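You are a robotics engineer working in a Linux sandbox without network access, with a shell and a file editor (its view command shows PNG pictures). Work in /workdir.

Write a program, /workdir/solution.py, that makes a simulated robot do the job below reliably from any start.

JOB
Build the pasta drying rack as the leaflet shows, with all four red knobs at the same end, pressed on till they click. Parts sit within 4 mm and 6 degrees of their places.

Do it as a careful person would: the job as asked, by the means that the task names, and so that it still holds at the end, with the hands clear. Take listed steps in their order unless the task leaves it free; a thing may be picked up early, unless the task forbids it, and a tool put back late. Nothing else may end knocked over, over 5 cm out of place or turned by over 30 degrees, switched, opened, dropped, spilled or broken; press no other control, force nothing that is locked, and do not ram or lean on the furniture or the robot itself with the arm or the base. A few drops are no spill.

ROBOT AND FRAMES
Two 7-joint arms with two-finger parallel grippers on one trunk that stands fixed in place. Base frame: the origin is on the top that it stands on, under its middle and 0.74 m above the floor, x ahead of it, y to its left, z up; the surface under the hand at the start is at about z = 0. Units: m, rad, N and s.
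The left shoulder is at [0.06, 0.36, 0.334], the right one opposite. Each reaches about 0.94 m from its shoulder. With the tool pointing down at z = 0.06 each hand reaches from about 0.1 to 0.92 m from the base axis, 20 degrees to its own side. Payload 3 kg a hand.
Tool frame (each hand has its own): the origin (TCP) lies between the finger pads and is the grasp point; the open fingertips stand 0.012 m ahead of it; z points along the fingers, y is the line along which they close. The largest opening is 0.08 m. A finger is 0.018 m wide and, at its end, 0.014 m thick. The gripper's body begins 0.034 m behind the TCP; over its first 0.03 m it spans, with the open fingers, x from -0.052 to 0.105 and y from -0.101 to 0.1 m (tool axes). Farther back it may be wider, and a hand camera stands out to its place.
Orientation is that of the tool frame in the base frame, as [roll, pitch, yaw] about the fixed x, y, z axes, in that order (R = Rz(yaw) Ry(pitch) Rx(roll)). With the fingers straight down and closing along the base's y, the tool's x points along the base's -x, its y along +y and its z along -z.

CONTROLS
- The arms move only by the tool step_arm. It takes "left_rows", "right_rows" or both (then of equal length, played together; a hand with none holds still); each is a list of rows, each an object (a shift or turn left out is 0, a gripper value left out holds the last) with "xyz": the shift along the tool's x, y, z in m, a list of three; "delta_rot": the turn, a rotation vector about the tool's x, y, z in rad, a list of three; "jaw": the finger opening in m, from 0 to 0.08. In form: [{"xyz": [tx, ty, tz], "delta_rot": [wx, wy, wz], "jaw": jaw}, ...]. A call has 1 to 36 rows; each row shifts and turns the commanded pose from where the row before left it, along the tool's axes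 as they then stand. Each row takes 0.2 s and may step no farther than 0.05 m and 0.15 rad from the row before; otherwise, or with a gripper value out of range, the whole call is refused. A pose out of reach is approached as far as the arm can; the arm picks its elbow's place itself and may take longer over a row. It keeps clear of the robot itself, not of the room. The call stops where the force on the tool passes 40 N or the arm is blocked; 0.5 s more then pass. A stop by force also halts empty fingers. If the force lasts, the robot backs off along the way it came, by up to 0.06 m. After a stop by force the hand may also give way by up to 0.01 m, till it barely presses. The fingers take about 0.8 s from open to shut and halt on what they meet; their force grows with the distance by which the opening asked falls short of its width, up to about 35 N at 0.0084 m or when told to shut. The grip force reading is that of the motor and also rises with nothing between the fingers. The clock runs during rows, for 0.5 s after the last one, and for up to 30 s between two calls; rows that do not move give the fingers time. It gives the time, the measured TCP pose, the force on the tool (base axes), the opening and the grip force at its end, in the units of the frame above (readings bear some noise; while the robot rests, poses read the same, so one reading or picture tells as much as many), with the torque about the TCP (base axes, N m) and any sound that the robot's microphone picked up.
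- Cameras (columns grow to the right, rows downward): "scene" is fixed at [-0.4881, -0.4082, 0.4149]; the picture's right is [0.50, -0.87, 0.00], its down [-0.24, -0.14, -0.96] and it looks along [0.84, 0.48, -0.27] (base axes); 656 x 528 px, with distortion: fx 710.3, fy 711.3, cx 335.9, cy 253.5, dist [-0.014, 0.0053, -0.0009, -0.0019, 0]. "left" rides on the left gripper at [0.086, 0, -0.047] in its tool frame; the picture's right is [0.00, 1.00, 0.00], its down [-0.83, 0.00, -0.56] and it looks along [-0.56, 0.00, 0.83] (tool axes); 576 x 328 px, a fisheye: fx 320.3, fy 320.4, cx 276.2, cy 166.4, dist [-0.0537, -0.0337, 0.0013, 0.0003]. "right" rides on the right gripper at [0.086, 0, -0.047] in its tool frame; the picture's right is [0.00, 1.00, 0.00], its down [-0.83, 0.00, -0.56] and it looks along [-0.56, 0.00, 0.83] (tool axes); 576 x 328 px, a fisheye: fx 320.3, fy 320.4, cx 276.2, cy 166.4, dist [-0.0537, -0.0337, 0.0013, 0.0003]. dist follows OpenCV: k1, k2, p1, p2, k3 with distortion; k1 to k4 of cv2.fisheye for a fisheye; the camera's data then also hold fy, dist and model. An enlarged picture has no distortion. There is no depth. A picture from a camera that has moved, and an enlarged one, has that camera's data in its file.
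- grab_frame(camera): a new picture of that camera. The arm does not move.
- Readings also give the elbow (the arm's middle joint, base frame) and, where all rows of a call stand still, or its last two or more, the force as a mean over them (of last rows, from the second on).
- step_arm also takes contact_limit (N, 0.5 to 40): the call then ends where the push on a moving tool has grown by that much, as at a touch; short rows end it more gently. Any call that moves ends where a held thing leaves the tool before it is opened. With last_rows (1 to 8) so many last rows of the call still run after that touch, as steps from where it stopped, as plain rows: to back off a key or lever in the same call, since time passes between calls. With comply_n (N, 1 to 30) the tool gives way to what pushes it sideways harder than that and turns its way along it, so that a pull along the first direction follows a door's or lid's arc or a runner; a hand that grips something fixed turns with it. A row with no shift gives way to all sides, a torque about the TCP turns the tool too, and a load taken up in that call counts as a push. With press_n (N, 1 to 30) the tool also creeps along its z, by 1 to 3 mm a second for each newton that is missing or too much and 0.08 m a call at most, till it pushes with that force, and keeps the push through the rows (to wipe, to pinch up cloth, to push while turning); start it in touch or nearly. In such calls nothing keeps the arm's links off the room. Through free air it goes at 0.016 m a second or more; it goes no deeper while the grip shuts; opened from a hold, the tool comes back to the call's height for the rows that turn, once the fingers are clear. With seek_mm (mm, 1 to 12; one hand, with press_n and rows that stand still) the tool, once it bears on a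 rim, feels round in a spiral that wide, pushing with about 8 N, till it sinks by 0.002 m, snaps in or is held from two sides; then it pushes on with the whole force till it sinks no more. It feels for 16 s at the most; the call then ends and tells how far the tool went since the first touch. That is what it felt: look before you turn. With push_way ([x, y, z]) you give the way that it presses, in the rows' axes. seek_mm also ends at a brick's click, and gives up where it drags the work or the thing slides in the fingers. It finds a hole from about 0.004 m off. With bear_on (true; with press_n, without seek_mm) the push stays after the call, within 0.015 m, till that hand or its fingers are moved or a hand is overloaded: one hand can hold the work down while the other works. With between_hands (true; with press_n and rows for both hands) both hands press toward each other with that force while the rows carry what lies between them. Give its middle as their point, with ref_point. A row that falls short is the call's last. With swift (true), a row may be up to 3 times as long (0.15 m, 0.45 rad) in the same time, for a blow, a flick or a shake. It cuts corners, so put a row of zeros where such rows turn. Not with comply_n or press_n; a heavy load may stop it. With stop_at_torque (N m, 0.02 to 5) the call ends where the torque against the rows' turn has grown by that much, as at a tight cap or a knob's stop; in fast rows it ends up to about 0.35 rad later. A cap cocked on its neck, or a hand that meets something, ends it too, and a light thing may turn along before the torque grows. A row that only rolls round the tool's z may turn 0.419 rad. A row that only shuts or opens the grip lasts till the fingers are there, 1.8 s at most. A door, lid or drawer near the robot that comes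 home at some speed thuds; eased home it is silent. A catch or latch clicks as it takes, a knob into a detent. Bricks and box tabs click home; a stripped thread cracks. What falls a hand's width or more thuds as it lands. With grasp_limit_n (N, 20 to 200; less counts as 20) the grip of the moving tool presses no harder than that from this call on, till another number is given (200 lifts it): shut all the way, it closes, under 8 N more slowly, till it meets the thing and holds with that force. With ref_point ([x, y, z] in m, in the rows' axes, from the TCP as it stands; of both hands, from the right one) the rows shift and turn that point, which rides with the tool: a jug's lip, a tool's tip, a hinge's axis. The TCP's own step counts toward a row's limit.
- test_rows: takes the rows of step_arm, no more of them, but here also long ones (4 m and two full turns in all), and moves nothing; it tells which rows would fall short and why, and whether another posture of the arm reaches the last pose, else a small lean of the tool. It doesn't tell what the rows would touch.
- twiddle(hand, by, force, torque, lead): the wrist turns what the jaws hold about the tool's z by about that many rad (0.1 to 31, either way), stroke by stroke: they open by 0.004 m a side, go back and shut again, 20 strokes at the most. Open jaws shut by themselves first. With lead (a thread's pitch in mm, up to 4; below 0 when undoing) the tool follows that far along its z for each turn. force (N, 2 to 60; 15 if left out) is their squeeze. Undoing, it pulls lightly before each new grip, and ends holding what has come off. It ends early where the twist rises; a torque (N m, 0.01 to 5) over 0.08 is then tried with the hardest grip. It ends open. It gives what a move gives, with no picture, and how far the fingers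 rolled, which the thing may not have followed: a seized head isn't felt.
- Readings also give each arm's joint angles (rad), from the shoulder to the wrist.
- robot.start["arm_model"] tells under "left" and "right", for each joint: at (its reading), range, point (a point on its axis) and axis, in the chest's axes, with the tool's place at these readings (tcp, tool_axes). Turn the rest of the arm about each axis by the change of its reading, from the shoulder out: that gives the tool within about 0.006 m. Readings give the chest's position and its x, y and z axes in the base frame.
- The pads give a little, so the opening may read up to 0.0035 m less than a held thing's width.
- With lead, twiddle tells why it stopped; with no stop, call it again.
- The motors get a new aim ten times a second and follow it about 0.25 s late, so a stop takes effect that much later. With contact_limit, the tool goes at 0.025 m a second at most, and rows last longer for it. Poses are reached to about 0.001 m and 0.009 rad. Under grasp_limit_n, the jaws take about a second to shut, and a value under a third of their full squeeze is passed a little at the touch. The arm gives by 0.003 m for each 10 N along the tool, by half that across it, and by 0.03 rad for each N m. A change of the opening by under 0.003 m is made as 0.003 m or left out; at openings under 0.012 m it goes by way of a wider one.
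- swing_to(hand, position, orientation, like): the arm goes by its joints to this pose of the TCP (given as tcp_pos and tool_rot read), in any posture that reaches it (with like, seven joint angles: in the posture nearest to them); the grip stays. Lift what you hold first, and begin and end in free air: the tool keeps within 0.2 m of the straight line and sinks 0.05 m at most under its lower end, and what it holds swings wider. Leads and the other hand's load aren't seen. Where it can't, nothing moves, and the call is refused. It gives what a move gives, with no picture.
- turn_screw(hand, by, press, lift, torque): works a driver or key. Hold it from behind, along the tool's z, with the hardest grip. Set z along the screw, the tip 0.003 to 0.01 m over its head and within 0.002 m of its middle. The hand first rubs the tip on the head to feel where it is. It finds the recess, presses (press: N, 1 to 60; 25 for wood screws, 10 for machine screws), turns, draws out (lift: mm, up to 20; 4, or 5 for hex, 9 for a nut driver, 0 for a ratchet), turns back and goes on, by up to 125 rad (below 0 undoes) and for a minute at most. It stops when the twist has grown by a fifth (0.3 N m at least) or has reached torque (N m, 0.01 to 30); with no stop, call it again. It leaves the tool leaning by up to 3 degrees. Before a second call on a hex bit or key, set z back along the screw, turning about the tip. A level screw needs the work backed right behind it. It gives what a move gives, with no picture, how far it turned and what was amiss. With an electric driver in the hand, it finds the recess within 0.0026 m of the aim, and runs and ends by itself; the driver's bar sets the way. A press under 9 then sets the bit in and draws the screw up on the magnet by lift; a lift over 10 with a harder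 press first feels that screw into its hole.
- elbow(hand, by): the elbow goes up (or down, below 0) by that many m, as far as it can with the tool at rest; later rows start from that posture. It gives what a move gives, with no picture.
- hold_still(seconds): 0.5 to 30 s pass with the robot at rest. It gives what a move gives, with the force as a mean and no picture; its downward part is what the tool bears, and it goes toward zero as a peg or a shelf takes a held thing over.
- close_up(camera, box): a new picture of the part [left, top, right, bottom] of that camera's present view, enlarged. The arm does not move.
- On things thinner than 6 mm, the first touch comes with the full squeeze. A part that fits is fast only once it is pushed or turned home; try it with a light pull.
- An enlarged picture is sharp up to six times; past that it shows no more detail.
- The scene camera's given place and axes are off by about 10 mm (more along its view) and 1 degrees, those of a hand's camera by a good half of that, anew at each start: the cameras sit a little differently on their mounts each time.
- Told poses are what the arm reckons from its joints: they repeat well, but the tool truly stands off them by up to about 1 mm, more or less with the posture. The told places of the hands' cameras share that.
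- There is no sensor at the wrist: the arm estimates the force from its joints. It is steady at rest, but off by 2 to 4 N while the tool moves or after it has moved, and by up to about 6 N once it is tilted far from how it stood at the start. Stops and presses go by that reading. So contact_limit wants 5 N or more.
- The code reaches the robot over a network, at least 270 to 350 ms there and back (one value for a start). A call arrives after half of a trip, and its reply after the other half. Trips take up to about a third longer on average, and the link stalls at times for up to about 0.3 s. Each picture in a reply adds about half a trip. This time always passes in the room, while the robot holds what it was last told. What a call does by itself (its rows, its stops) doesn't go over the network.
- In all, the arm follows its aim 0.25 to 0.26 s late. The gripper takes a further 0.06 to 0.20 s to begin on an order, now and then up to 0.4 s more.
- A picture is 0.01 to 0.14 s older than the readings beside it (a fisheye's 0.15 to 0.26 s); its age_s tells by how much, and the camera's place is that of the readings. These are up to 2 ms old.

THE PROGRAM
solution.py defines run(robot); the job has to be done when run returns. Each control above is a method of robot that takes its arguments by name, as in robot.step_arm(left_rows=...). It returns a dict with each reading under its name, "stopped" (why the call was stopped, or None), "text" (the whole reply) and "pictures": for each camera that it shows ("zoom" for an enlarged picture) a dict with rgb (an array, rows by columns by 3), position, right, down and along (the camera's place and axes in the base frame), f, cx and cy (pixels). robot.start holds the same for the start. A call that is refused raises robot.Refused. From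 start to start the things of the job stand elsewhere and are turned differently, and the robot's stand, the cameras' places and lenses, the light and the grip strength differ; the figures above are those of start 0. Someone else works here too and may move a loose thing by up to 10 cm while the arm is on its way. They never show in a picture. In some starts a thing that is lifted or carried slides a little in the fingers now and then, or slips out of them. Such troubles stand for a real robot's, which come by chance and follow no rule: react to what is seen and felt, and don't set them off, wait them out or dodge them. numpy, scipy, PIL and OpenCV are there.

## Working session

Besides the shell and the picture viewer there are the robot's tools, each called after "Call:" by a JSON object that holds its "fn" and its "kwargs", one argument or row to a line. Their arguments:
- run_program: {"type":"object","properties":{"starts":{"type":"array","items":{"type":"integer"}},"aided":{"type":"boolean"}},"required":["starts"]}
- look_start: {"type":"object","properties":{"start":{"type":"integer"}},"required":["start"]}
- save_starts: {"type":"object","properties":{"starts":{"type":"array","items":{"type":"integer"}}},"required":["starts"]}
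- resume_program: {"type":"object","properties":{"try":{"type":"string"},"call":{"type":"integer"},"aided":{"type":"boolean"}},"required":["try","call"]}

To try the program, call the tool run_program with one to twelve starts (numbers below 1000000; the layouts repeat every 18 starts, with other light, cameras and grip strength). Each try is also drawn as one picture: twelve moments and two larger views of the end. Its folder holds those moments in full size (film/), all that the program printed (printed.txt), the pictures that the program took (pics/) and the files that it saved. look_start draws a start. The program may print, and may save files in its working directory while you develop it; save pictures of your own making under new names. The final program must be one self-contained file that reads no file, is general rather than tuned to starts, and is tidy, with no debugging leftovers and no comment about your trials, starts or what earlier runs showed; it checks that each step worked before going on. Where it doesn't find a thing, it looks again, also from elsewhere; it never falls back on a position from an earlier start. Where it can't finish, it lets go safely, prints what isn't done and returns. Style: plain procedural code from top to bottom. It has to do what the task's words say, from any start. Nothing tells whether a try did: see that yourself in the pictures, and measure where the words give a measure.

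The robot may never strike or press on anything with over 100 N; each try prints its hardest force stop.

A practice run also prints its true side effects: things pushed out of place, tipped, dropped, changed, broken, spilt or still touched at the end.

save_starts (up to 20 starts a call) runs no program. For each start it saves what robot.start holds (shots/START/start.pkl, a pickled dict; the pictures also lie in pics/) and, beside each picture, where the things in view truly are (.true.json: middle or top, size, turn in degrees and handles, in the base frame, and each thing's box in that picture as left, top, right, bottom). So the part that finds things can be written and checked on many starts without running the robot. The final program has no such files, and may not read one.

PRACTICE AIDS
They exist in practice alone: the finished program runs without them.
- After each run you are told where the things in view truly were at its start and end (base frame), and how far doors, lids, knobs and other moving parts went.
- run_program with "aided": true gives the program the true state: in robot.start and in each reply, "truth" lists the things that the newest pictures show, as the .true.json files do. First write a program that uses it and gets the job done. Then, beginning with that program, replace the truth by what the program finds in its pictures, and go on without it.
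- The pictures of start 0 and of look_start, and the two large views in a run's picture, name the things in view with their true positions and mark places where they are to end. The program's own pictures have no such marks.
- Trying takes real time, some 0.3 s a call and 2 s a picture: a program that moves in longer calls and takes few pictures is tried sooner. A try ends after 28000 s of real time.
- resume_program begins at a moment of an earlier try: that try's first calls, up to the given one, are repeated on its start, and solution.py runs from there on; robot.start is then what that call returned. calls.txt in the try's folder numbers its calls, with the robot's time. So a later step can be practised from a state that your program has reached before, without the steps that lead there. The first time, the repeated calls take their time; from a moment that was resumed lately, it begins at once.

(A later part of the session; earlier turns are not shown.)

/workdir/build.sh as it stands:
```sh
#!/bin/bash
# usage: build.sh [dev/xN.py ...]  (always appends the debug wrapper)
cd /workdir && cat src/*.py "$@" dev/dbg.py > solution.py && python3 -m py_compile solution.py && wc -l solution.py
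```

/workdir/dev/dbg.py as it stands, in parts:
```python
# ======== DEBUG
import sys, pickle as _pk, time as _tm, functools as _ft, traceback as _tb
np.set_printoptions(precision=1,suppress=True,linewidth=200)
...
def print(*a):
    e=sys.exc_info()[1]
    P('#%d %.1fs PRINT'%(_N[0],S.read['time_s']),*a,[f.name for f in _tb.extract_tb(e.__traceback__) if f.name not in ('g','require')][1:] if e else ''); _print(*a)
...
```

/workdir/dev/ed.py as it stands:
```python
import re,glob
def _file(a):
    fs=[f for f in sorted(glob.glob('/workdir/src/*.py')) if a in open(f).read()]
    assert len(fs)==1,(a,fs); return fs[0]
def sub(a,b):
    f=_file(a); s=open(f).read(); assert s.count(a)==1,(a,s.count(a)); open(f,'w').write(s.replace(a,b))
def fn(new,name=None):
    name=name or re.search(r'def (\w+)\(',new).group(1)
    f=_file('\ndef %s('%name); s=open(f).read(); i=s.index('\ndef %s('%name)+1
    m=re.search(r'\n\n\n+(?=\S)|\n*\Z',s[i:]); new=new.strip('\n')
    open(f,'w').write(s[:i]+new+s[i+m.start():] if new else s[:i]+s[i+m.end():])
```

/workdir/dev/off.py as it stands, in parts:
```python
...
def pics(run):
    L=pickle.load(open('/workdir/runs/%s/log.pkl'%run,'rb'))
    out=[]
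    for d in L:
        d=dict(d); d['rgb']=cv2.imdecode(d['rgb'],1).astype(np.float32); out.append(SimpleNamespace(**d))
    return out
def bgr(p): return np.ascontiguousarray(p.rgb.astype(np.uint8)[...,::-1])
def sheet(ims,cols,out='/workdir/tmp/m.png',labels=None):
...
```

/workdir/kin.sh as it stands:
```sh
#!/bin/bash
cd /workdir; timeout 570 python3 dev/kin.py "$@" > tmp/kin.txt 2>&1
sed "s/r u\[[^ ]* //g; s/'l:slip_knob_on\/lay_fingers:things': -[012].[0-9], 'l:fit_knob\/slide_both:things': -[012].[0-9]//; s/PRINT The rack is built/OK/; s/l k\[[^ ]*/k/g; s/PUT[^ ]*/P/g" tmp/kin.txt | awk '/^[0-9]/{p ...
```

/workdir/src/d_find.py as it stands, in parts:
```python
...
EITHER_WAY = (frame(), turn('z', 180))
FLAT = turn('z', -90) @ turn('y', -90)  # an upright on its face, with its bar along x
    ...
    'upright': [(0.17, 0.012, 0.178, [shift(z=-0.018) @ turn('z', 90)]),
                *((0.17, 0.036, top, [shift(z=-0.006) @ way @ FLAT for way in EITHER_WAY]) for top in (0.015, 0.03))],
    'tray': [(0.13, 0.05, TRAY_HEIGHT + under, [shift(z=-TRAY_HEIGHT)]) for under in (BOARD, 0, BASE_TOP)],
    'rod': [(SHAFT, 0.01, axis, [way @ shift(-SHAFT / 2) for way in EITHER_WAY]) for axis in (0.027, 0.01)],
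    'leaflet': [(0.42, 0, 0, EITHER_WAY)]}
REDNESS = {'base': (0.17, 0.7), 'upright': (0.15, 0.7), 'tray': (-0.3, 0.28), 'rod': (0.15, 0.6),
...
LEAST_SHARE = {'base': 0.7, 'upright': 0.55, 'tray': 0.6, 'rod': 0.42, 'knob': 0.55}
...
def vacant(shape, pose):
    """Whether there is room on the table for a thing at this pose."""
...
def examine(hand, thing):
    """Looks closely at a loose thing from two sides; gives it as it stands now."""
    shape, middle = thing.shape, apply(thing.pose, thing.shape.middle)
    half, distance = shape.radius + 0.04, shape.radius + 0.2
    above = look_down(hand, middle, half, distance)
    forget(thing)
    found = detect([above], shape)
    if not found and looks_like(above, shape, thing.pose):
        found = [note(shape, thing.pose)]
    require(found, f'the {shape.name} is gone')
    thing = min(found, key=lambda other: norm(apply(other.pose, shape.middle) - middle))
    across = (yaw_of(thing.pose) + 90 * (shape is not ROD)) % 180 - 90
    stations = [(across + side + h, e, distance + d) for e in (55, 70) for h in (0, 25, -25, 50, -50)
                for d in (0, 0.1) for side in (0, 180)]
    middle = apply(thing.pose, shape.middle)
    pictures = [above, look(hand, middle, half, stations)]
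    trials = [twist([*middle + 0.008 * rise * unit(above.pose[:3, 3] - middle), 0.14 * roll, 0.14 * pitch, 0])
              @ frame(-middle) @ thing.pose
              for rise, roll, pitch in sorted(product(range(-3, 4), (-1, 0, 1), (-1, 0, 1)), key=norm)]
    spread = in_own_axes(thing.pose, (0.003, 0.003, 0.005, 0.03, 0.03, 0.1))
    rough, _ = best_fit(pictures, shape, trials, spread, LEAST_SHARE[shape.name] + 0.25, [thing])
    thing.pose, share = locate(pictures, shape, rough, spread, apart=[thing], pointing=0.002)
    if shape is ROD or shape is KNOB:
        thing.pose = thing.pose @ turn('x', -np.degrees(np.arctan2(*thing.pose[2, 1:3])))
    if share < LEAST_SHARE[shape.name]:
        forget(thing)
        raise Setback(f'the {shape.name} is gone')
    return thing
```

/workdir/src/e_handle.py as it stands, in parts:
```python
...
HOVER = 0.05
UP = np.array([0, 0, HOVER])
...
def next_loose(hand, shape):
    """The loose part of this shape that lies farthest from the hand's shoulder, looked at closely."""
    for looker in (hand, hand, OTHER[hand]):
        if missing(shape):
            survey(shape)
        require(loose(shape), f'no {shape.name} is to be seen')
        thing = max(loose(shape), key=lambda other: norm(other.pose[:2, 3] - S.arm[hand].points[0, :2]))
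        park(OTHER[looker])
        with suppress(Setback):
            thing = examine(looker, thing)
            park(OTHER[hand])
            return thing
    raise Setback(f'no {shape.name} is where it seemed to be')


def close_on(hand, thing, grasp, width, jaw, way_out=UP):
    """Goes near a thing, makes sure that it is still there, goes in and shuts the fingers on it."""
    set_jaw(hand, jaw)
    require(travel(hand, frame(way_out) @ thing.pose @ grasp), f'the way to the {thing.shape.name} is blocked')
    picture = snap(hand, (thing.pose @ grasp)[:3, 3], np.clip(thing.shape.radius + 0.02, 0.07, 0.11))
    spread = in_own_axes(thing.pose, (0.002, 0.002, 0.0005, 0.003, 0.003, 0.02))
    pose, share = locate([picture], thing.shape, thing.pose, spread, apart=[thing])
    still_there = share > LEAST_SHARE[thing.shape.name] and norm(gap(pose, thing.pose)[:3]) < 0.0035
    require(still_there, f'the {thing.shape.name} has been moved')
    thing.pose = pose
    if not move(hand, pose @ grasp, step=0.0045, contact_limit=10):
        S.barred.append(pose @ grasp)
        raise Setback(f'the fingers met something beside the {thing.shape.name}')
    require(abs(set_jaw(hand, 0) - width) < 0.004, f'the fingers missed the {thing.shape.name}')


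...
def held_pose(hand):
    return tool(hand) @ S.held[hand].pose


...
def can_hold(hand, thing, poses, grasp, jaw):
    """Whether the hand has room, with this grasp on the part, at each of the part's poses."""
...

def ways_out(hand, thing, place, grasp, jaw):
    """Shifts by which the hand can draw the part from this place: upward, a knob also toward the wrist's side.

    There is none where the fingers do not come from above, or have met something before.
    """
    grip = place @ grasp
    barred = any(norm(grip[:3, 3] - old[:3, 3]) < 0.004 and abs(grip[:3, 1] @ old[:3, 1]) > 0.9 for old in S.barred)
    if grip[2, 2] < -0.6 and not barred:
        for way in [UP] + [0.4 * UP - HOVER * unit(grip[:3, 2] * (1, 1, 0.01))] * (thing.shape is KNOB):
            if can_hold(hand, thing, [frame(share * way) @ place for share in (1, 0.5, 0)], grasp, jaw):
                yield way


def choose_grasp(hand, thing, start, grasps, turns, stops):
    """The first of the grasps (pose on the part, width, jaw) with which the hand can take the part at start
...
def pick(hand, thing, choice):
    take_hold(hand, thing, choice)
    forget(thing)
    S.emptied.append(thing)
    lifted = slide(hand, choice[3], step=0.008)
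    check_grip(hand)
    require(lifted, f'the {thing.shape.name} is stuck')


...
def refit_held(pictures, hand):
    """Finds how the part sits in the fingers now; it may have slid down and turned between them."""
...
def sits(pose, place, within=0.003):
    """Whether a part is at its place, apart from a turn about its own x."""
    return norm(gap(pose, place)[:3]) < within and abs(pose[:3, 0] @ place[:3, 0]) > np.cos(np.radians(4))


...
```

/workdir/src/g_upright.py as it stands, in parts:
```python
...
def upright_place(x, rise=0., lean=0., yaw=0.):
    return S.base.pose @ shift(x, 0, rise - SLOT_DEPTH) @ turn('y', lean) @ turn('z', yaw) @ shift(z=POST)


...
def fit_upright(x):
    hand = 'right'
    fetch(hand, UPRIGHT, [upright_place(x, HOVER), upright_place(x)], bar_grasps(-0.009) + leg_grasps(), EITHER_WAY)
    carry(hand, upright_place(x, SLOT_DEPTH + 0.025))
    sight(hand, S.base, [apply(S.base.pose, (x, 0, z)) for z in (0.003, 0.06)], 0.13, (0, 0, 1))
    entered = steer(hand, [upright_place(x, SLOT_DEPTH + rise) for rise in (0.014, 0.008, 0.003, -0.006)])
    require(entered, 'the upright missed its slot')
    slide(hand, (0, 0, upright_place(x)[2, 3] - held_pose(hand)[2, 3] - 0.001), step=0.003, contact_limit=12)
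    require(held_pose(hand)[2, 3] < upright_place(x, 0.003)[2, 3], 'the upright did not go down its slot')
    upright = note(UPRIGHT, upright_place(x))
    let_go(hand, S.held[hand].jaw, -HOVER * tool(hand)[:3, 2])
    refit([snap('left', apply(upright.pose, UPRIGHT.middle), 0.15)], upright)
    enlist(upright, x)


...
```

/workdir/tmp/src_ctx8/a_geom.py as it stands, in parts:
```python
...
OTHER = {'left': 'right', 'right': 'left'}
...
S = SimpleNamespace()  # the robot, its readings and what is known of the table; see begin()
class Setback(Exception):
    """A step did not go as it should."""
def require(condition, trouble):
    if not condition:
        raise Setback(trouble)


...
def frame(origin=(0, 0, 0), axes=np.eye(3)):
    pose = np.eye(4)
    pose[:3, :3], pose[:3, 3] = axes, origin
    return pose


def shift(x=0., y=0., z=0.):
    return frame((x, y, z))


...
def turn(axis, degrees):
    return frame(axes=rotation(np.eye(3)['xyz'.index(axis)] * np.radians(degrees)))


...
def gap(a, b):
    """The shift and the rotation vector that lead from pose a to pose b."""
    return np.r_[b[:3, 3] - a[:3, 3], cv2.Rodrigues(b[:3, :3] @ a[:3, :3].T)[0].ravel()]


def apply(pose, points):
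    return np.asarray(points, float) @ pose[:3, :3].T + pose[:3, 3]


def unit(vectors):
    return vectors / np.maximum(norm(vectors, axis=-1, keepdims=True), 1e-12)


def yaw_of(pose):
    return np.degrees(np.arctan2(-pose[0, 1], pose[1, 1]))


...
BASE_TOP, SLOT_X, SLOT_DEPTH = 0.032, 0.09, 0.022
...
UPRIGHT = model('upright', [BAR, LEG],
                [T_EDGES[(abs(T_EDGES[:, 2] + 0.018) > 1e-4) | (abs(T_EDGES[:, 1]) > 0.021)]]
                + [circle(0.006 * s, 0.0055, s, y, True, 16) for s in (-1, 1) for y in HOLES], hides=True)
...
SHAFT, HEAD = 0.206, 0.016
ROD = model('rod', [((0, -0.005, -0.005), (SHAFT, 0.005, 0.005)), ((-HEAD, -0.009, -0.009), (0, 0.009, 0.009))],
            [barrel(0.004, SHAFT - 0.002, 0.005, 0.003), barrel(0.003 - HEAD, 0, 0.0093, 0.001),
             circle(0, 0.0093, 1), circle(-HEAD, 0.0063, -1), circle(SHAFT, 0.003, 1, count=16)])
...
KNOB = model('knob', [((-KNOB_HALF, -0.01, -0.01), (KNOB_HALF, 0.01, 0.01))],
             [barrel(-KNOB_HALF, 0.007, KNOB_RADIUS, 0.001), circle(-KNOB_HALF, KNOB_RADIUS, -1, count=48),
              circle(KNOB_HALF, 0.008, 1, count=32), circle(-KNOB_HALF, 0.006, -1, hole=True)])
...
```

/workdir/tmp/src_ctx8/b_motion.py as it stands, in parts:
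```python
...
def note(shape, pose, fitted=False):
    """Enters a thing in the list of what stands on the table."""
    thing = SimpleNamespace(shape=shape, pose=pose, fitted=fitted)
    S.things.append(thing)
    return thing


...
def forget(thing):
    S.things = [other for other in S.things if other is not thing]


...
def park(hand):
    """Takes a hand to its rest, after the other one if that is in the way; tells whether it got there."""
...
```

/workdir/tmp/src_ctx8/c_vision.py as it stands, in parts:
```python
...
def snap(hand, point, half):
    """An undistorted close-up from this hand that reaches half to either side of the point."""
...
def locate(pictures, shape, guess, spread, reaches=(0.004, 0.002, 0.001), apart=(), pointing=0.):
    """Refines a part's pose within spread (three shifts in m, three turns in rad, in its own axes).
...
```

View /workdir/tmp/m.png

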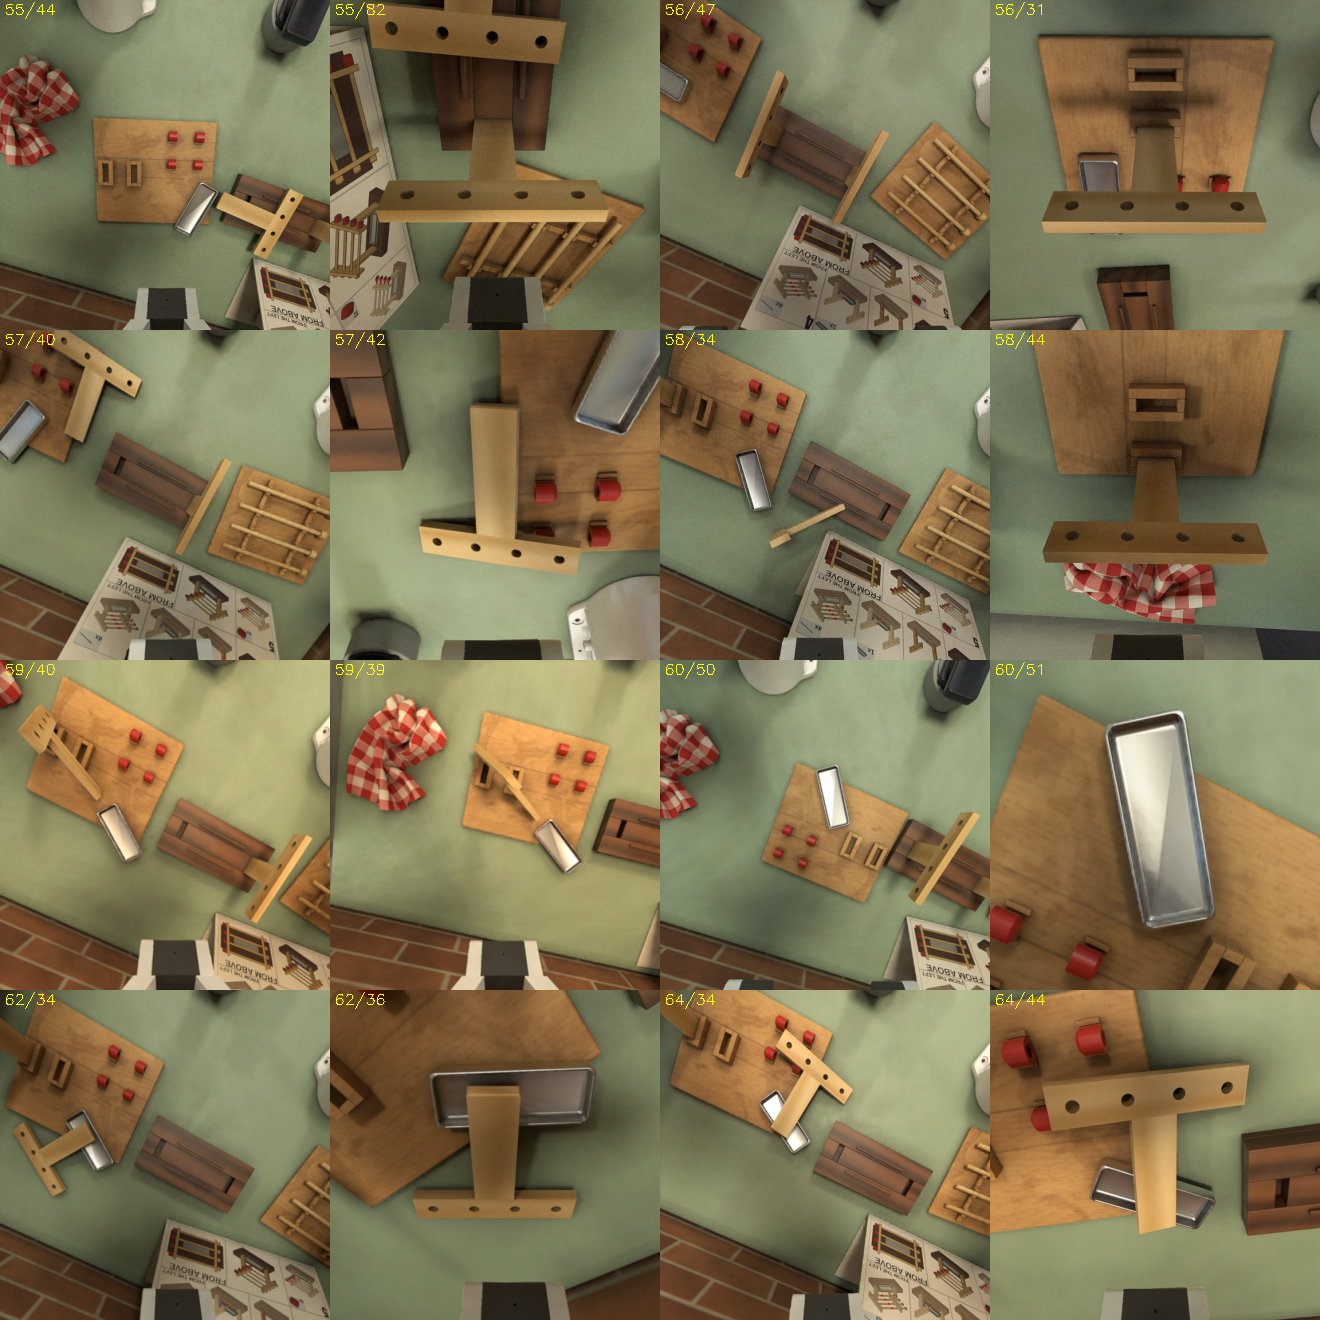

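```bash
cd /workdir && ./t 029_start55 set_base 9 230; ./t 029_start60 fit_tray 32 150 'inspect\|find_rack'; ./t 029_start56 "DROP rod" 22 150 'inspect\|find_rack'
```

```text
== 029_start55
#32 40.8s > set_base []
 best base [14,15] T[350.8,94.7,31.4][-0.1,0.2,4.8] d [-0.3 0. -1. -1.6 2.3 -0.6] q 0.98
 locate base [14,15] T[350.9,94.7,32.0][-0.2,0.2,4.8] d [0.1 0. 0.5 -1. 1.1 0.2] q 0.99
 locate base [17] T[350.9,95.5,31.8][-0.2,0.2,4.8] d [0.1 0.7 -0.1 0.2 -1. -0.5] q 1.00
 #46 105.7s step_arm ['stopped in row 3 (right hand): the held thing left the tool'] r F[-0.5 -1.3 0.2] M[0.1,-0.04,-0.02] p[285.9,144.7,50.2] w12.5
 #46 105.7s move [right,T[370.0,150.0,50.3][-180.0,0.0,-90.0]] -> False
#48 109.6s PRINT Setback: the base did not follow the hand. ['set_base']
#50 111.8s > set_base []
== 029_start60
#142 339.2s > fit_tray []
#145 347.7s > survey [tray]
 best tray [51,52] T[286.9,-150.8,8.8][0.2,-1.0,31.7] d [-0.9 0.1 3.4 3.1 -16.6 -4. ] q 0.89
 locate tray [51,52] T[288.3,-149.9,10.7][0.2,-1.8,31.7] d [1.7 0. 1.8 1.1 -14.2 0.1] q 0.82
#159 399.7s > pick [right,trayT[288.3,-149.9,10.7][0.2,-1.8,31.7],[T[42.5,0.0,18.0][180.0,0.0,180.0],0.05,0.068,[0.0,0
 locate tray [53] T[285.4,-152.2,10.1][0.2,-1.8,32.2] d [-3.7 -0.4 -0.4 0.1 0.4 8.9] q 0.96
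#162 407.9s PRINT Setback: the tray has been moved. ['fit_tray','fetch','pick','take_hold','close_on']
#176 443.4s > fit_tray []
 best tray [58,59] T[287.1,-150.9,9.2][-0.1,-1.1,31.8] d [-0.8 0.1 3.9 -1. -19.2 -1.4] q 0.86
 locate tray [58,59] T[288.5,-149.8,11.0][-0.0,-1.9,31.8] d [1.8 0.1 1.8 0.5 -14.5 -0.5] q 0.88
#180 455.6s > pick [right,trayT[288.5,-149.8,11.0][-0.0,-1.9,31.8],[T[42.5,0.0,18.0][180.0,0.0,180.0],0.05,0.068,[0.0,
 locate tray [60] T[285.3,-152.4,10.4][-0.0,-1.9,32.2] d [-4.1 -0.5 -0.5 0.1 0.6 6.9] q 0.91
#183 463.8s PRINT Setback: the tray has been moved. ['fit_tray','fetch','pick','take_hold','close_on']
#197 499.2s > fit_tray []
 best tray [65,66] T[286.5,-150.4,8.2][0.0,-0.8,31.7] d [-0.8 0.1 3. 0.1 -14.6 -1.3] q 0.80
 locate tray [65,66] T[288.2,-149.6,10.6][0.0,-1.7,31.7] d [1.9 -0.2 2.4 0. -15.9 -1. ] q 0.88
#201 510.4s > pick [right,trayT[288.2,-149.6,10.6][0.0,-1.7,31.7],[T[40.5,0.0,18.0][180.0,0.0,180.0],0.05,0.068,[0.0,0
 locate tray [67] T[285.6,-152.2,10.2][-0.0,-1.7,32.2] d [-3.6 -0.9 -0.3 0.1 0.5 9.1] q 0.94
#204 520.8s PRINT Setback: the tray has been moved. ['fit_tray','fetch','pick','take_hold','close_on']
#218 555.9s > fit_tray []
 best tray [72,73] T[287.1,-150.6,9.4][-0.0,-1.2,31.8] d [-0.9 0.1 4.2 -0.6 -20.9 -0.8] q 0.89
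 locate tray [72,73] T[287.2,-150.5,9.6][-0.0,-1.3,31.8] d [0.1 0. 0.2 -0. -2.3 -0.2] q 0.93
#222 567.6s > pick [right,trayT[287.2,-150.5,9.6][-0.0,-1.3,31.8],[T[42.5,0.0,18.0][180.0,0.0,180.0],0.05,0.068,[0.0,0
 locate tray [74] T[286.1,-152.1,9.5][-0.0,-1.3,32.3] d [-1.8 -0.8 -0.1 0.1 0.2 8.1] q 0.96
 locate tray [75,76] T[351.6,159.5,32.4][0.3,0.5,-98.3] d [-0.1 -0.1 0.1 1.3 2.7 0.3] q 0.89
 locate tray [77,78] T[350.6,152.6,32.0][0.4,-0.0,-98.6] d [-0.2 0. 0. 2.2 -2. -1.8] q 0.85
 locate tray [79,80] T[350.2,148.5,32.5][0.3,-0.2,-98.7] d [-0.1 -0. 0.1 2. -3. -2.7] q 0.85
#268 709.0s > fit_rod [-0.066]
 best rod [83,84] T[355.0,536.5,28.2][-0.0,0.2,-77.9] d [0.3 -0. 1.2 -0. 2.5 -0.4] q 0.81
 locate rod [83,84] T[354.9,536.6,27.8][-0.0,0.2,-77.9] d [-0.1 -0.1 -0.4 -0.1 0.4 0.1] q 0.83
#279 742.0s > pick [left,rodT[354.9,536.6,27.8][0.0,0.2,-77.9],[T[52.2,0.0,6.5][180.0,-30.0,-0.0],0.01,0.019,[0.0,0.0,
== 029_start56
DROP rod T[361.2,388.4,122.3][5.2,-2.7,-95.3]
#266 633.5s PRINT Setback: the rod slipped out of the fingers. ['fit_rod','thread_rod','carry','check_grip']
#279 674.0s > fit_rod [-0.022]
#285 691.8s > lay_fingers [left,
#289 703.6s > survey [rod]
#302 752.2s > survey [rod]
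#314 800.0s > survey [rod]
#325 841.4s PRINT Setback: no rod is where it seemed to be. ['fit_rod','thread_rod','fetch','next_loose']
#339 881.9s > fit_rod [-0.022]
#345 898.5s > lay_fingers [left,
#349 908.7s > survey [rod]
 best rod [103,104] T[373.3,374.6,21.2][0.0,-3.6,-97.3] d [-2. 0.2 -6. 0. -63.3 -1.6] q 0.82
 locate rod [103,104] T[373.3,374.7,21.1][0.0,-3.8,-97.3] d [-0.1 -0. -0.1 0.1 -3.5 1.1] q 0.83
#365 965.1s > pick [left,rodT[373.3,374.7,21.1][0.0,-3.8,-97.3],[T[56.0,-0.0,4.5][180.0,0.0,180.0],0.01,0.019,[0.0,0.0
 locate rod [105] T[374.0,375.0,21.1][0.0,-3.9,-97.3] d [-0.4 0.6 0. 0. -0.1 -0.1] q 0.80
 locate upright [106,107] T[370.3,124.3,160.0][-0.0,-0.0,-89.9] d [0.2 -0.1 0.3 0.5 2.4 -1. ] q 0.89
 best rod [106,107] T[347.6,360.5,158.8][-0.1,-0.4,-90.1] d [-0. -0.5 -0.6 -0. -1.6 -0.8] q 0.84
 steer True [0.5,-0.3,0.4] [0.5,-1.0,0.5] [-0.1 -1.4 -0.7]
 locate upright [108] T[370.2,124.5,159.8][0.0,-0.1,-90.0] d [-0. 0. 0. -1.8 4.4 1.5] q 0.89
 steer True [0.6,-0.0,0.1] [0.6,-0.5,0.3] [0.5 -0.2 0.2]
#391 1022.0s > find_threaded [-0.022]
```

```bash
cd /workdir && cat > tmp/a.py <<'X'
import sys; sys.path.insert(0,'/workdir/dev')
from off import *
L=pics('029_start56')
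ex=[p for p in L if p.call>266 and 'examine' in p.by][:5]
for p in ex: print(p.n,p.hand,p.point,[(np.round(t[1][:3,3]*1e3),round(yaw_of(t[1]))) for t in p.things if t[0]=='rod'])
ov=[p for p in L if p.call>266 and p.half==.39][:2]
sheet([cv2.resize(bgr(p),(380,380),interpolation=cv2.INTER_AREA) for p in ov+ex[:4]],3,labels=[p.n for p in ov+ex])
X
python3 tmp/a.py
```

```text
82 left [0.292 0.084 0.027] [(array([304., 130., 160.]), -90), (array([292., -11.,  27.]), 90), (array([373., 372.,  26.]), -98), (array([310., 446.,  27.]), -102)]
87 left [0.291 0.084 0.027] [(array([304., 130., 160.]), -90), (array([374., 373.,  26.]), -98), (array([291., -11.,  27.]), 90), (array([311., 447.,  27.]), -102)]
92 right [0.292 0.084 0.027] [(array([304., 130., 160.]), -90), (array([292., -11.,  27.]), 90), (array([373., 372.,  26.]), -98), (array([311., 447.,  27.]), -102)]
103 left [0.361 0.278 0.026] [(array([304., 130., 160.]), -90), (array([261., 457.,  26.]), -102), (array([372., 372.,  26.]), -97), (array([311., 446.,  26.]), -102)]
104 left [0.361 0.278 0.027] [(array([304., 130., 160.]), -90), (array([261., 457.,  26.]), -102), (array([311., 446.,  26.]), -102), (array([373., 373.,  27.]), -97)]
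```

View /workdir/tmp/m.png

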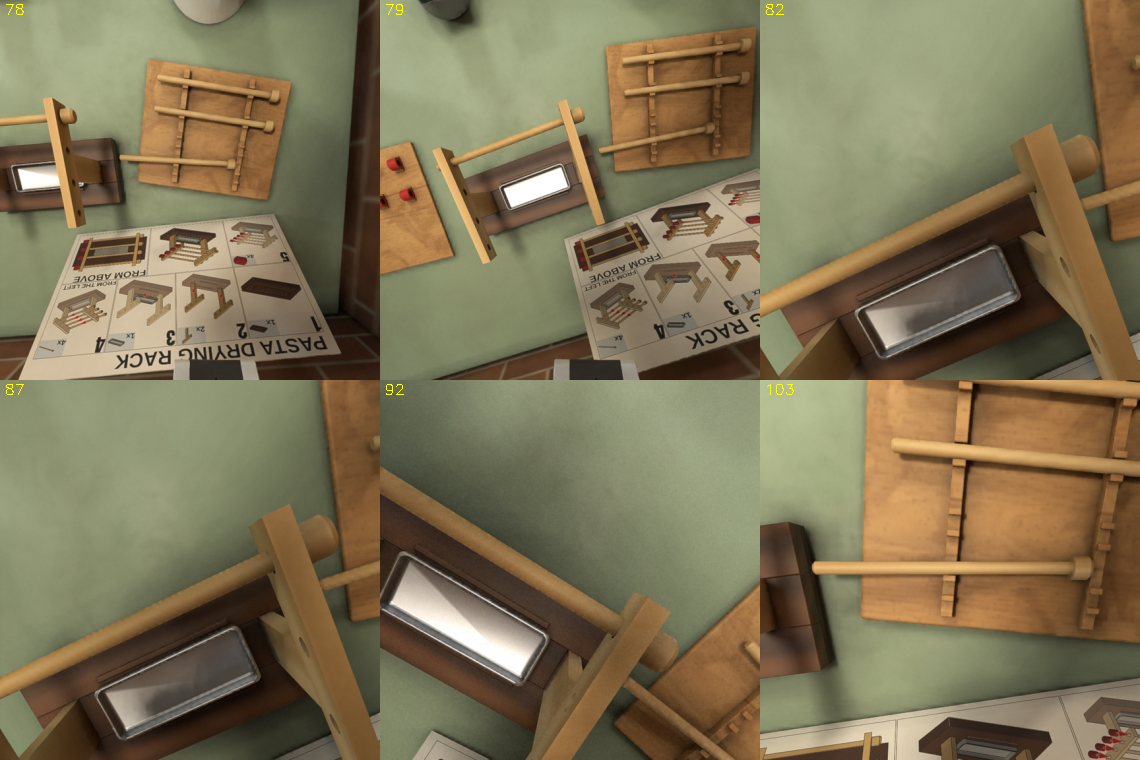

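```bash
cd /workdir && ./t 029_start60 "DROP upright" 14 200; ./t 029_start56 "DROP upright" 5 200; ./t 029_start57 "DROP upright" 14 170;  ./t 029_start64 "DROP upright" 22 170 'inspect'; tail -5 runs/029_start60/printed.txt | cut -c1-300
```

```text
== 029_start60
DROP upright T[368.3,-315.3,190.0][-0.1,-0.4,101.6]
 locate base [37,38] T[370.5,117.2,31.6][0.0,0.0,-89.8] d [-0.1 0. -0.1 0. 0. -1.4] q 0.21
#115 271.2s PRINT Setback: the base is not where it was. ['fit_upright','sight','refit']
#117 274.0s > find_rack []
 inspect 42 b[350.3,148.3,32.3]0.75 u[-89.4,0.4]0.79
#129 310.4s > fit_upright [0.09]
 #130 317.2s swing_to r F[-2.6 2.5 19. ] M[-0.21,-0.05,-0.09] p[337.6,61.5,208.1] w11.3
 locate base [43,44] T[349.7,148.3,32.2][0.0,-0.0,-98.1] d [0.3 -0.2 -0.2 0.2 0. -0.4] q 0.77
 best upright [43,44] T[334.0,60.9,181.4][-1.3,-2.5,-98.1] d [2. -4. -35.4 -26.4 -51.8 0.5] q 0.82
 steer True [0.4,-0.4,-0.4] [0.8 0.8 1.1]
 locate upright [45] T[337.5,59.1,160.2][-0.1,-0.1,-98.6] d [0. -0. -0. -0.3 -0.3 -0.4] q 0.95
#142 339.2s > fit_tray []
#145 347.7s > survey [tray]
== 029_start56
DROP upright T[310.7,-427.2,178.0][-0.0,0.2,-94.6]
 locate base [27,28] T[370.7,33.1,32.4][0.0,-0.1,-89.9] d [0.3 -0.2 -0.3 0.4 -0.5 0.3] q 0.82
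 best upright [27,28] T[371.2,123.2,190.2][0.1,-0.1,-90.2] d [0.3 0.1 -17.3 -0.5 -5.5 -2.5] q 0.95
 steer True [0.2,-0.5,-0.1] [0.9 0.7 -0.9]
== 029_start57
DROP upright T[399.3,-189.9,208.2][-5.1,3.0,-150.1]
#100 229.3s PRINT Setback: the upright slipped out of the fingers. ['fit_upright','carry','check_grip']
#102 239.1s > find_rack []
 inspect 36 b[369.2,35.5,31.1]0.96 u[-90.3,0.9]0.81
#114 272.7s > fit_upright [0.09]
#114 272.7s > survey [upright]
 best upright [41,42] T[210.4,-170.3,27.3][-71.8,-75.7,71.9] d [4.3 -1.4 -1.2 21.1 75.3 237.8] q 0.93
 locate upright [41,42] T[210.8,-170.3,28.2][-68.7,-74.9,68.8] d [0.8 -0.1 -0.3 3.1 17.1 8.2] q 0.94
#128 335.4s > pick [right,uprightT[210.8,-170.3,28.2][-68.7,-74.9,68.8],[T[9.0,-0.0,-40.0][0.0,-90.0,0.0],0.04,0.054,[
 locate upright [43] T[211.0,-170.4,27.9][-69.1,-75.0,69.2] d [-0.3 0. -0.2 -0.6 -1.8 0. ] q 0.97
 locate base [44,45] T[369.1,35.7,31.6][-0.0,-0.0,-89.9] d [0.1 0.1 -0.1 -0.1 -0.1 0.3] q 0.87
 best upright [44,45] T[368.4,-53.2,205.5][0.1,-0.5,-89.8] d [-0.7 -0.6 -0.5 1.3 -5.7 0.7] q 0.71
 steer True [0.5,-1.0,0.1] [-3.6 3.7 -1.9]
== 029_start64
DROP upright T[375.7,-65.8,241.7][-10.3,-1.7,159.8]
#77 188.6s PRINT Setback: the upright slipped out of the fingers. ['fit_upright','carry','check_grip']
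#79 198.3s > find_rack []
#91 228.4s > fit_upright [-0.09]
#91 228.4s > survey [upright]
 best upright [43,44] T[231.4,-30.0,29.4][-104.3,-74.6,96.6] d [4.2 -1.9 0.2 4.8 -66.4 259.3] q 0.96
 locate upright [43,44] T[231.4,-30.1,29.7][-104.4,-74.0,96.6] d [0.2 -0.1 -0. -0.5 -3. 10.3] q 0.96
#125 380.7s > pick [right,uprightT[231.4,-30.1,29.7][-104.4,-74.0,96.6],[T[9.0,-0.0,-40.0][180.0,55.0,-0.0],0.04,0.054
 locate upright [45] T[231.3,-30.3,29.9][-104.4,-74.1,96.6] d [0.1 -0.3 0. -0.5 0.4 -0.9] q 0.96
 locate base [46,47] T[359.6,175.4,33.4][0.0,-0.1,-89.6] d [0.3 -0.3 -0.4 0.3 -1. -0.4] q 0.81
 best upright [46,47] T[359.3,265.9,207.7][-0.1,-0.8,-89.5] d [-0.1 0.3 1. -2.7 -9. -0. ] q 0.91
 steer True [-0.2,-0.1,0.6] [-1.5 -1.6 -0.6]
 locate upright [48] T[359.3,266.1,161.1][-0.2,-0.3,-89.7] d [0. -0. -0. -0.4 -0.5 -0.4] q 0.98
#145 422.5s > fit_upright [0.09]
 best upright [49,50] T[271.9,-279.2,160.8][0.0,0.0,91.0] d [-0. -0.1 0.7 0.8 0.1 -0.1] q 0.92
 locate upright [49,50] T[271.9,-279.3,160.5][0.0,-0.1,90.9] d [-0.1 0. -0.3 0.1 -1.6 -0.1] q 0.91
#150 441.1s > pick [right,uprightT[271.9,-279.3,160.5][0.0,-0.1,90.9],[T[0.0,0.0,3.1][180.0,-25.0,90.0],0.012,0.034,[0
 locate upright [51] T[271.8,-278.9,160.4][0.1,-0.1,90.9] d [0.4 0.1 -0.1 0.2 0. -0.6] q 0.93
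 locate base [52,53] T[359.7,175.4,33.0][0.0,-0.0,-89.6] d [0.2 -0.1 -0.2 0.3 -0. -1.2] q 0.87
 best upright [52,53] T[360.5,85.2,208.9][0.1,-0.5,-89.9] d [0.4 0.1 0.5 -2.6 -4.4 -0.4] q 0.85
 steer True [-0.3,-0.2,0.1] [-1.7 -2. 0.6]
Setback: the base is not where it was.
Setback: the tray has been moved.
Setback: the tray has been moved.
Setback: the tray has been moved.
Setback: the rod slipped out of the fingers.
```

```bash
cd /workdir && cat > tmp/e3.py <<'X'
import sys; sys.path.insert(0,'/workdir/dev')
from ed import *
fn('''
def ways_out(hand, thing, place, grasp, jaw):
    """Shifts by which the hand can draw the part from this place: upward, a knob also toward the wrist's side.

    There is none where the fingers do not come from above, or have met something before.
    """
    grip = place @ grasp
    ways = {'upright': [1.7 * UP, UP], 'knob': [UP, 0.4 * UP - HOVER * unit(grip[:3, 2] * (1, 1, 0.01))]}
    barred = any(norm(grip[:3, 3] - old[:3, 3]) < 0.004 and abs(grip[:3, 1] @ old[:3, 1]) > 0.9 for old in S.barred)
    if grip[2, 2] < -0.6 and not barred:
        for way in ways.get(thing.shape.name, [UP]):
            if can_hold(hand, thing, [frame(share * way) @ place for share in (1, 0.5, 0)], grasp, jaw):
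                yield way
''')
sub("""                *((0.17, 0.036, top, [shift(z=-0.006) @ way @ FLAT for way in EITHER_WAY]) for top in (0.015, 0.03))],
""","""                *((0.17, 0.036, 0.016 * n, [shift(z=-0.006) @ way @ FLAT for way in EITHER_WAY]) for n in (1, 2, 3))],
""")
sub("""    if share < LEAST_SHARE[shape.name]:
        forget(thing)
        raise Setback(f'the {shape.name} is gone')
    return thing
""","""    forget(thing)
    require(share > LEAST_SHARE[shape.name] and vacant(shape, pose), f'the {shape.name} is gone')
    return note(shape, pose)
""")
sub("""    thing.pose, share = locate(pictures, shape, rough, spread, apart=[thing], pointing=0.002)
    if shape is ROD or shape is KNOB:
        thing.pose = thing.pose @ turn('x', -np.degrees(np.arctan2(*thing.pose[2, 1:3])))
""","""    pose, share = locate(pictures, shape, rough, spread, apart=[thing], pointing=0.002)
    if shape is ROD or shape is KNOB:
        pose = pose @ turn('x', -np.degrees(np.arctan2(*pose[2, 1:3])))
""")
sub("""    still_there = share > LEAST_SHARE[thing.shape.name] and norm(gap(pose, thing.pose)[:3]) < 0.0035
    require(still_there, f'the {thing.shape.name} has been moved')
""","""    unmoved = norm(gap(pose, thing.pose)[:3]) < 0.0035
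    require(share > (LEAST_SHARE[thing.shape.name] if unmoved else 0.85), f'the {thing.shape.name} has been moved')
""")
sub("""            park(OTHER[hand])
            return thing
""","""            park(OTHER[hand])
            return thing
        S.in_vain += 1
""")
sub("upright_place(x, SLOT_DEPTH + 0.025))","upright_place(x, SLOT_DEPTH + 0.03))")
sub("""    require(held_pose(hand)[2, 3] < upright_place(x, 0.003)[2, 3], 'the upright did not go down its slot')
""","""    if not sits(held_pose(hand), upright_place(x)):
        refit_held([snap('left', apply(held_pose(hand), UPRIGHT.middle), 0.15)], hand)
    require(held_pose(hand)[2, 3] < upright_place(x, 0.003)[2, 3], 'the upright did not go down its slot')
""")
X
python3 tmp/e3.py; cat tmp/det2.py; ./t 029_start55 "DROP" 40 170 'inspect\|find_rack\|survey' | tail -16
```

```text
import sys,time,os; os.environ['OMP_NUM_THREADS']='1'; os.environ['OPENBLAS_NUM_THREADS']='1'; sys.path.insert(0,'dev')
from off import *
cv2.setNumThreads(1)
KEY=dict(leaflet='pasta rack leaflet',base='pasta rack base',upright='rack upright',tray='flour tray',rod='drying rod',knob='rod knob')
def one(run):
  P=pics(run); res=run[-2:]
  for name in sys.argv[1].split(','):
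    state(run,sorted(int(f[5:-4]) for f in os.listdir('runs/'+run) if f.startswith('state'))[1]); sh=SH[name]
    order=list(KEY)
    ps=[p for p in P[:20] if 'overviews' in p.by][:4]
    true={tuple(t['centre']) for p in ps for t in p.truth if t['name']==KEY[name]}; true=np.array(sorted(true))
    S.things=[t for t in S.things if order.index(t.shape.name)<min(2,order.index(name))]
    out=[]
    for p in ps:
        for score,guess in guesses(p,sh):
            if vacant(sh,guess) and looks_like(p,sh,guess):
                sp=in_own_axes(guess,(0.004, 0.004, 0.002, 0.005, 0.005, 0.2))
                pose,share=locate([p],sh,guess,sp,WIDE)
                pose2,s2=locate([q for q in ps if q.hand==p.hand],sh,pose,sp,WIDE)
                d=norm(true-apply(pose2,sh.middle),axis=1)
                out.append((d.argmin() if d.min()<.02 else -1 if d.min()>.03 else -2,score*share,score*s2,s2))
    out=np.array(out).reshape(-1,4)
    for c in (1,2):
        b=[out[out[:,0]==i,c].max(initial=0) for i in range(-1,len(true))]
        res+=' | %s %.2f<%.2f'%(name[0],b[0],min(b[1:]))
  return res
from multiprocessing import Pool
with Pool(2) as p:
    for r in p.imap(one,sorted(r for r in os.listdir('runs') if r.startswith(('028','027')) and not r.startswith(('027_start38','027_start39','027_start42','027_start43')))): print(r,flush=True)
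#220 654.3s > fit_upright [0.09]
 best upright [81,82] T[370.6,239.6,160.3][-0.2,-0.2,89.8] d [-12.7 -2.4 0.3 -3.9 -1.3 -4.2] q 0.92
 locate upright [81,82] T[370.6,239.5,159.9][-0.1,1.6,90.0] d [-0.1 -0.1 -0.5 2. 30.7 3.6] q 0.96
#244 758.8s > pick [right,uprightT[370.6,239.5,159.9][-0.1,1.6,90.0],[T[0.0,0.0,-9.0][-180.0,0.0,-90.0],0.012,0.034,[0
 locate upright [83] T[370.8,238.8,160.0][-0.0,1.6,90.0] d [-0.7 -0.2 0.1 0.3 -0.2 -0.9] q 0.91
 locate base [84,85] T[370.4,149.5,32.4][0.0,-0.0,-89.9] d [0.2 -0.2 -0.1 0.2 0.1 0.9] q 0.55
 best upright [84,85] T[371.5,59.9,206.8][-0.1,-0.5,-90.1] d [-0.1 0.3 0. 0.8 -11.3 1.8] q 0.87
 #258 789.6s step_arm ["stopped in row 3 (right hand): the force on the tool changed by as much as was asked; the commanded pose now lies on the row's line,as far along a
 #258 789.6s move [right,T[370.7,59.9,180.0][179.9,-0.2,-179.6]] -> False
 steer False [-1.0,0.7,20.8] [-0.5 -0.2 1.8]
#258 789.6s PRINT Setback: the upright missed its slot. ['fit_upright']
#260 792.1s PRINT Giving up,as 4 tries have failed. Not done: upright 2,the tray,rod 1,rod 2,rod 3,rod 4,knob 1,knob 2,knob 3,knob 4,truing up. ['attempt','attempt']
#261 795.6s > put_down [right,T[370.8,238.8,160.0][-0.0,1.6,90.0]]
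 #264 807.4s step_arm ["stopped in row 13 (right hand): the force on the tool changed by as much as was asked; the commanded pose now lies on the row's line,as far along 
 #264 807.4s move [right,T[370.8,238.5,150.6][178.3,-0.1,0.0]] -> False
real 1687 cpu 429 pics 86
```

```bash
cd /workdir && sed -i "s/r.startswith(('028','027'))/r.startswith(('028','029'))/" tmp/det2.py && timeout 575 python3 tmp/det2.py upright,rod
```

```text
38 | u 0.71<0.92 | u 0.60<0.82 | r 0.72<0.93 | r 0.80<0.90
39 | u 0.70<1.03 | u 0.61<0.99 | r 0.77<0.91 | r 0.69<0.90
42 | u 0.73<0.89 | u 0.57<0.83 | r 0.65<0.96 | r 0.75<0.97
43 | u 0.84<1.08 | u 0.61<0.99 | r 0.71<0.88 | r 0.68<0.88
47 | u 0.76<1.19 | u 0.62<1.02 | r 0.63<0.90 | r 0.55<0.84
48 | u 0.56<0.94 | u 0.51<0.88 | r 0.71<0.88 | r 0.60<0.88
49 | u 0.65<0.95 | u 0.59<0.75 | r 0.79<0.95 | r 0.68<0.90
50 | u 0.86<0.61 | u 0.61<0.72 | r 0.65<0.99 | r 0.66<0.99
51 | u 0.57<1.08 | u 0.57<0.82 | r 0.67<0.89 | r 0.65<0.83
52 | u 0.63<1.01 | u 0.53<1.01 | r 0.66<0.72 | r 0.62<0.67
53 | u 0.62<0.91 | u 0.55<0.96 | r 0.61<0.76 | r 0.62<0.74
54 | u 0.72<1.29 | u 0.56<1.04 | r 0.68<0.66 | r 0.59<0.66
55 | u 0.57<1.08 | u 0.56<1.02 | r 0.71<0.84 | r 0.69<0.76
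56 | u 0.71<0.98 | u 0.61<0.96 | r 0.76<0.87 | r 0.71<0.84
```

```bash
cd /workdir && cat > tmp/e4.py <<'X'
import sys; sys.path.insert(0,'/workdir/dev')
from ed import *
sub("""    'rod': [(SHAFT, 0.01, axis, [way @ shift(-SHAFT / 2) for way in EITHER_WAY]) for axis in (0.027, 0.01)],
""","""    'rod': [(SHAFT, 0.01, 0.026, [way @ shift(-SHAFT / 2) for way in EITHER_WAY])],
""")
X
python3 tmp/e4.py; sed -i 's/^import sys, pickle as _pk/import warnings; warnings.simplefilter("ignore")\nimport sys, pickle as _pk/' dev/dbg.py; ./build.sh; ./kin.sh 8 9 10 11 12 13 14 15 16 17
```

```text
1743 solution.py

8: 59s 484 calls base [370. 135. -90.] {'r:go/travel:other': -12.1, 'l:fit_rod/lay_fingers:things': -0.7, }   r t[0,0,0][0,0,180] l r[0,-10,0][20,0,0] l r[0,0,0][10,0,0] l r[0,-15,0] l r[0,30,180] K K K k P K OK.
9: 53s 464 calls base [370. 135. -90.] {'r:go/travel:other': -12.3, 'l:fit_rod/lay_fingers:things': -0.7, }   r t[0,0,0][0,0,180] l r[10,-15,-3][30,0,0] l r[0,0,0][10,0,0] l r[0,-15,0] l r[0,30,180] K K K K OK.
10: 62s 499 calls base [360. 175. -90.] {'l:fit_rod/steer:things': -2.0, 'r:go/travel:other': -12.3, 'l:fit_rod/lay_fingers:things': -0.7, }   r t[0,0,0][0,0,180] l r[0,-15,0][20,0,0] l r[0,-15,0][10,0,0] l r[0,30,180] l r[12,29,-174] K K k P K k P K OK.
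11: 54s 478 calls base [370. 150. -90.] {'l:fit_rod/steer:things': -2.0, 'r:go/travel:other': -12.3, 'l:fit_rod/lay_fingers:things': -0.7, }   r t[0,0,0][0,0,180] l r[0,-15,0][20,0,0] l r[0,0,0][10,0,0] l r[0,30,180] l r[12,29,-174] K K K k P K OK.
12: 57s 509 calls base [390.  90. -85.] {'r:go/travel:other': -3.4, 'l:fit_rod/lay_fingers:things': -0.7}   r t[0,0,0][0,0,180] l r[0,-15,0][20,0,0] l r[0,-15,0][10,0,0] l r[12,29,-174] l r[0,45,180] K k P K k P K k P K OK.
13: 67s 557 calls base [370.  -0. -90.] {}   r t[0,0,0][0,0,180] l r[10,-15,-3][30,0,0] l r[0,-15,0][10,0,0] l r[12,29,-174] r r[0,0,0] P l r[10,0,0][10,0,0] k P K k P K k P K k P K OK.
14: 44s 461 calls base [370. 135. -85.] {'l:fit_rod/lay_fingers:things': -0.7, 'r:go/travel:other': -3.2, }   r t[0,0,0][0,0,180] l r[0,-15,0][30,0,0] l r[0,-15,0][20,0,0] l r[12,29,-174] l r[0,45,180] K K K K OK.
15: 64s 526 calls base [370.  60. -90.] {'l:fit_rod/lay_fingers:things': -0.7, 'r:go/travel:other': -12.7}   r t[0,0,0][0,0,180] l r[0,-15,0][20,0,0] l r[0,-15,0][10,0,0] l r[12,29,-174] r r[0,0,0][-10,0,0] P l r[0,-15,0] K k P K k P K k P K OK.
16: 58s 514 calls base [370.   5. -90.] {}   r t[0,0,0][0,0,180] l r[0,-15,0][20,0,0] l r[0,-15,0][10,0,0] l r[0,30,180] l r[12,29,-174] K k P K k P K k P K OK.
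17: 57s 510 calls base [350. 100. -90.] {'r:go/travel:other': -3.7, 'l:fit_rod/lay_fingers:things': -0.7, }   r t[0,0,180] l r[0,-15,0][30,0,0] l r[0,30,180][10,0,0] l r[12,29,-174] l r[12,29,-174] K k P K k P K k P K OK.
```

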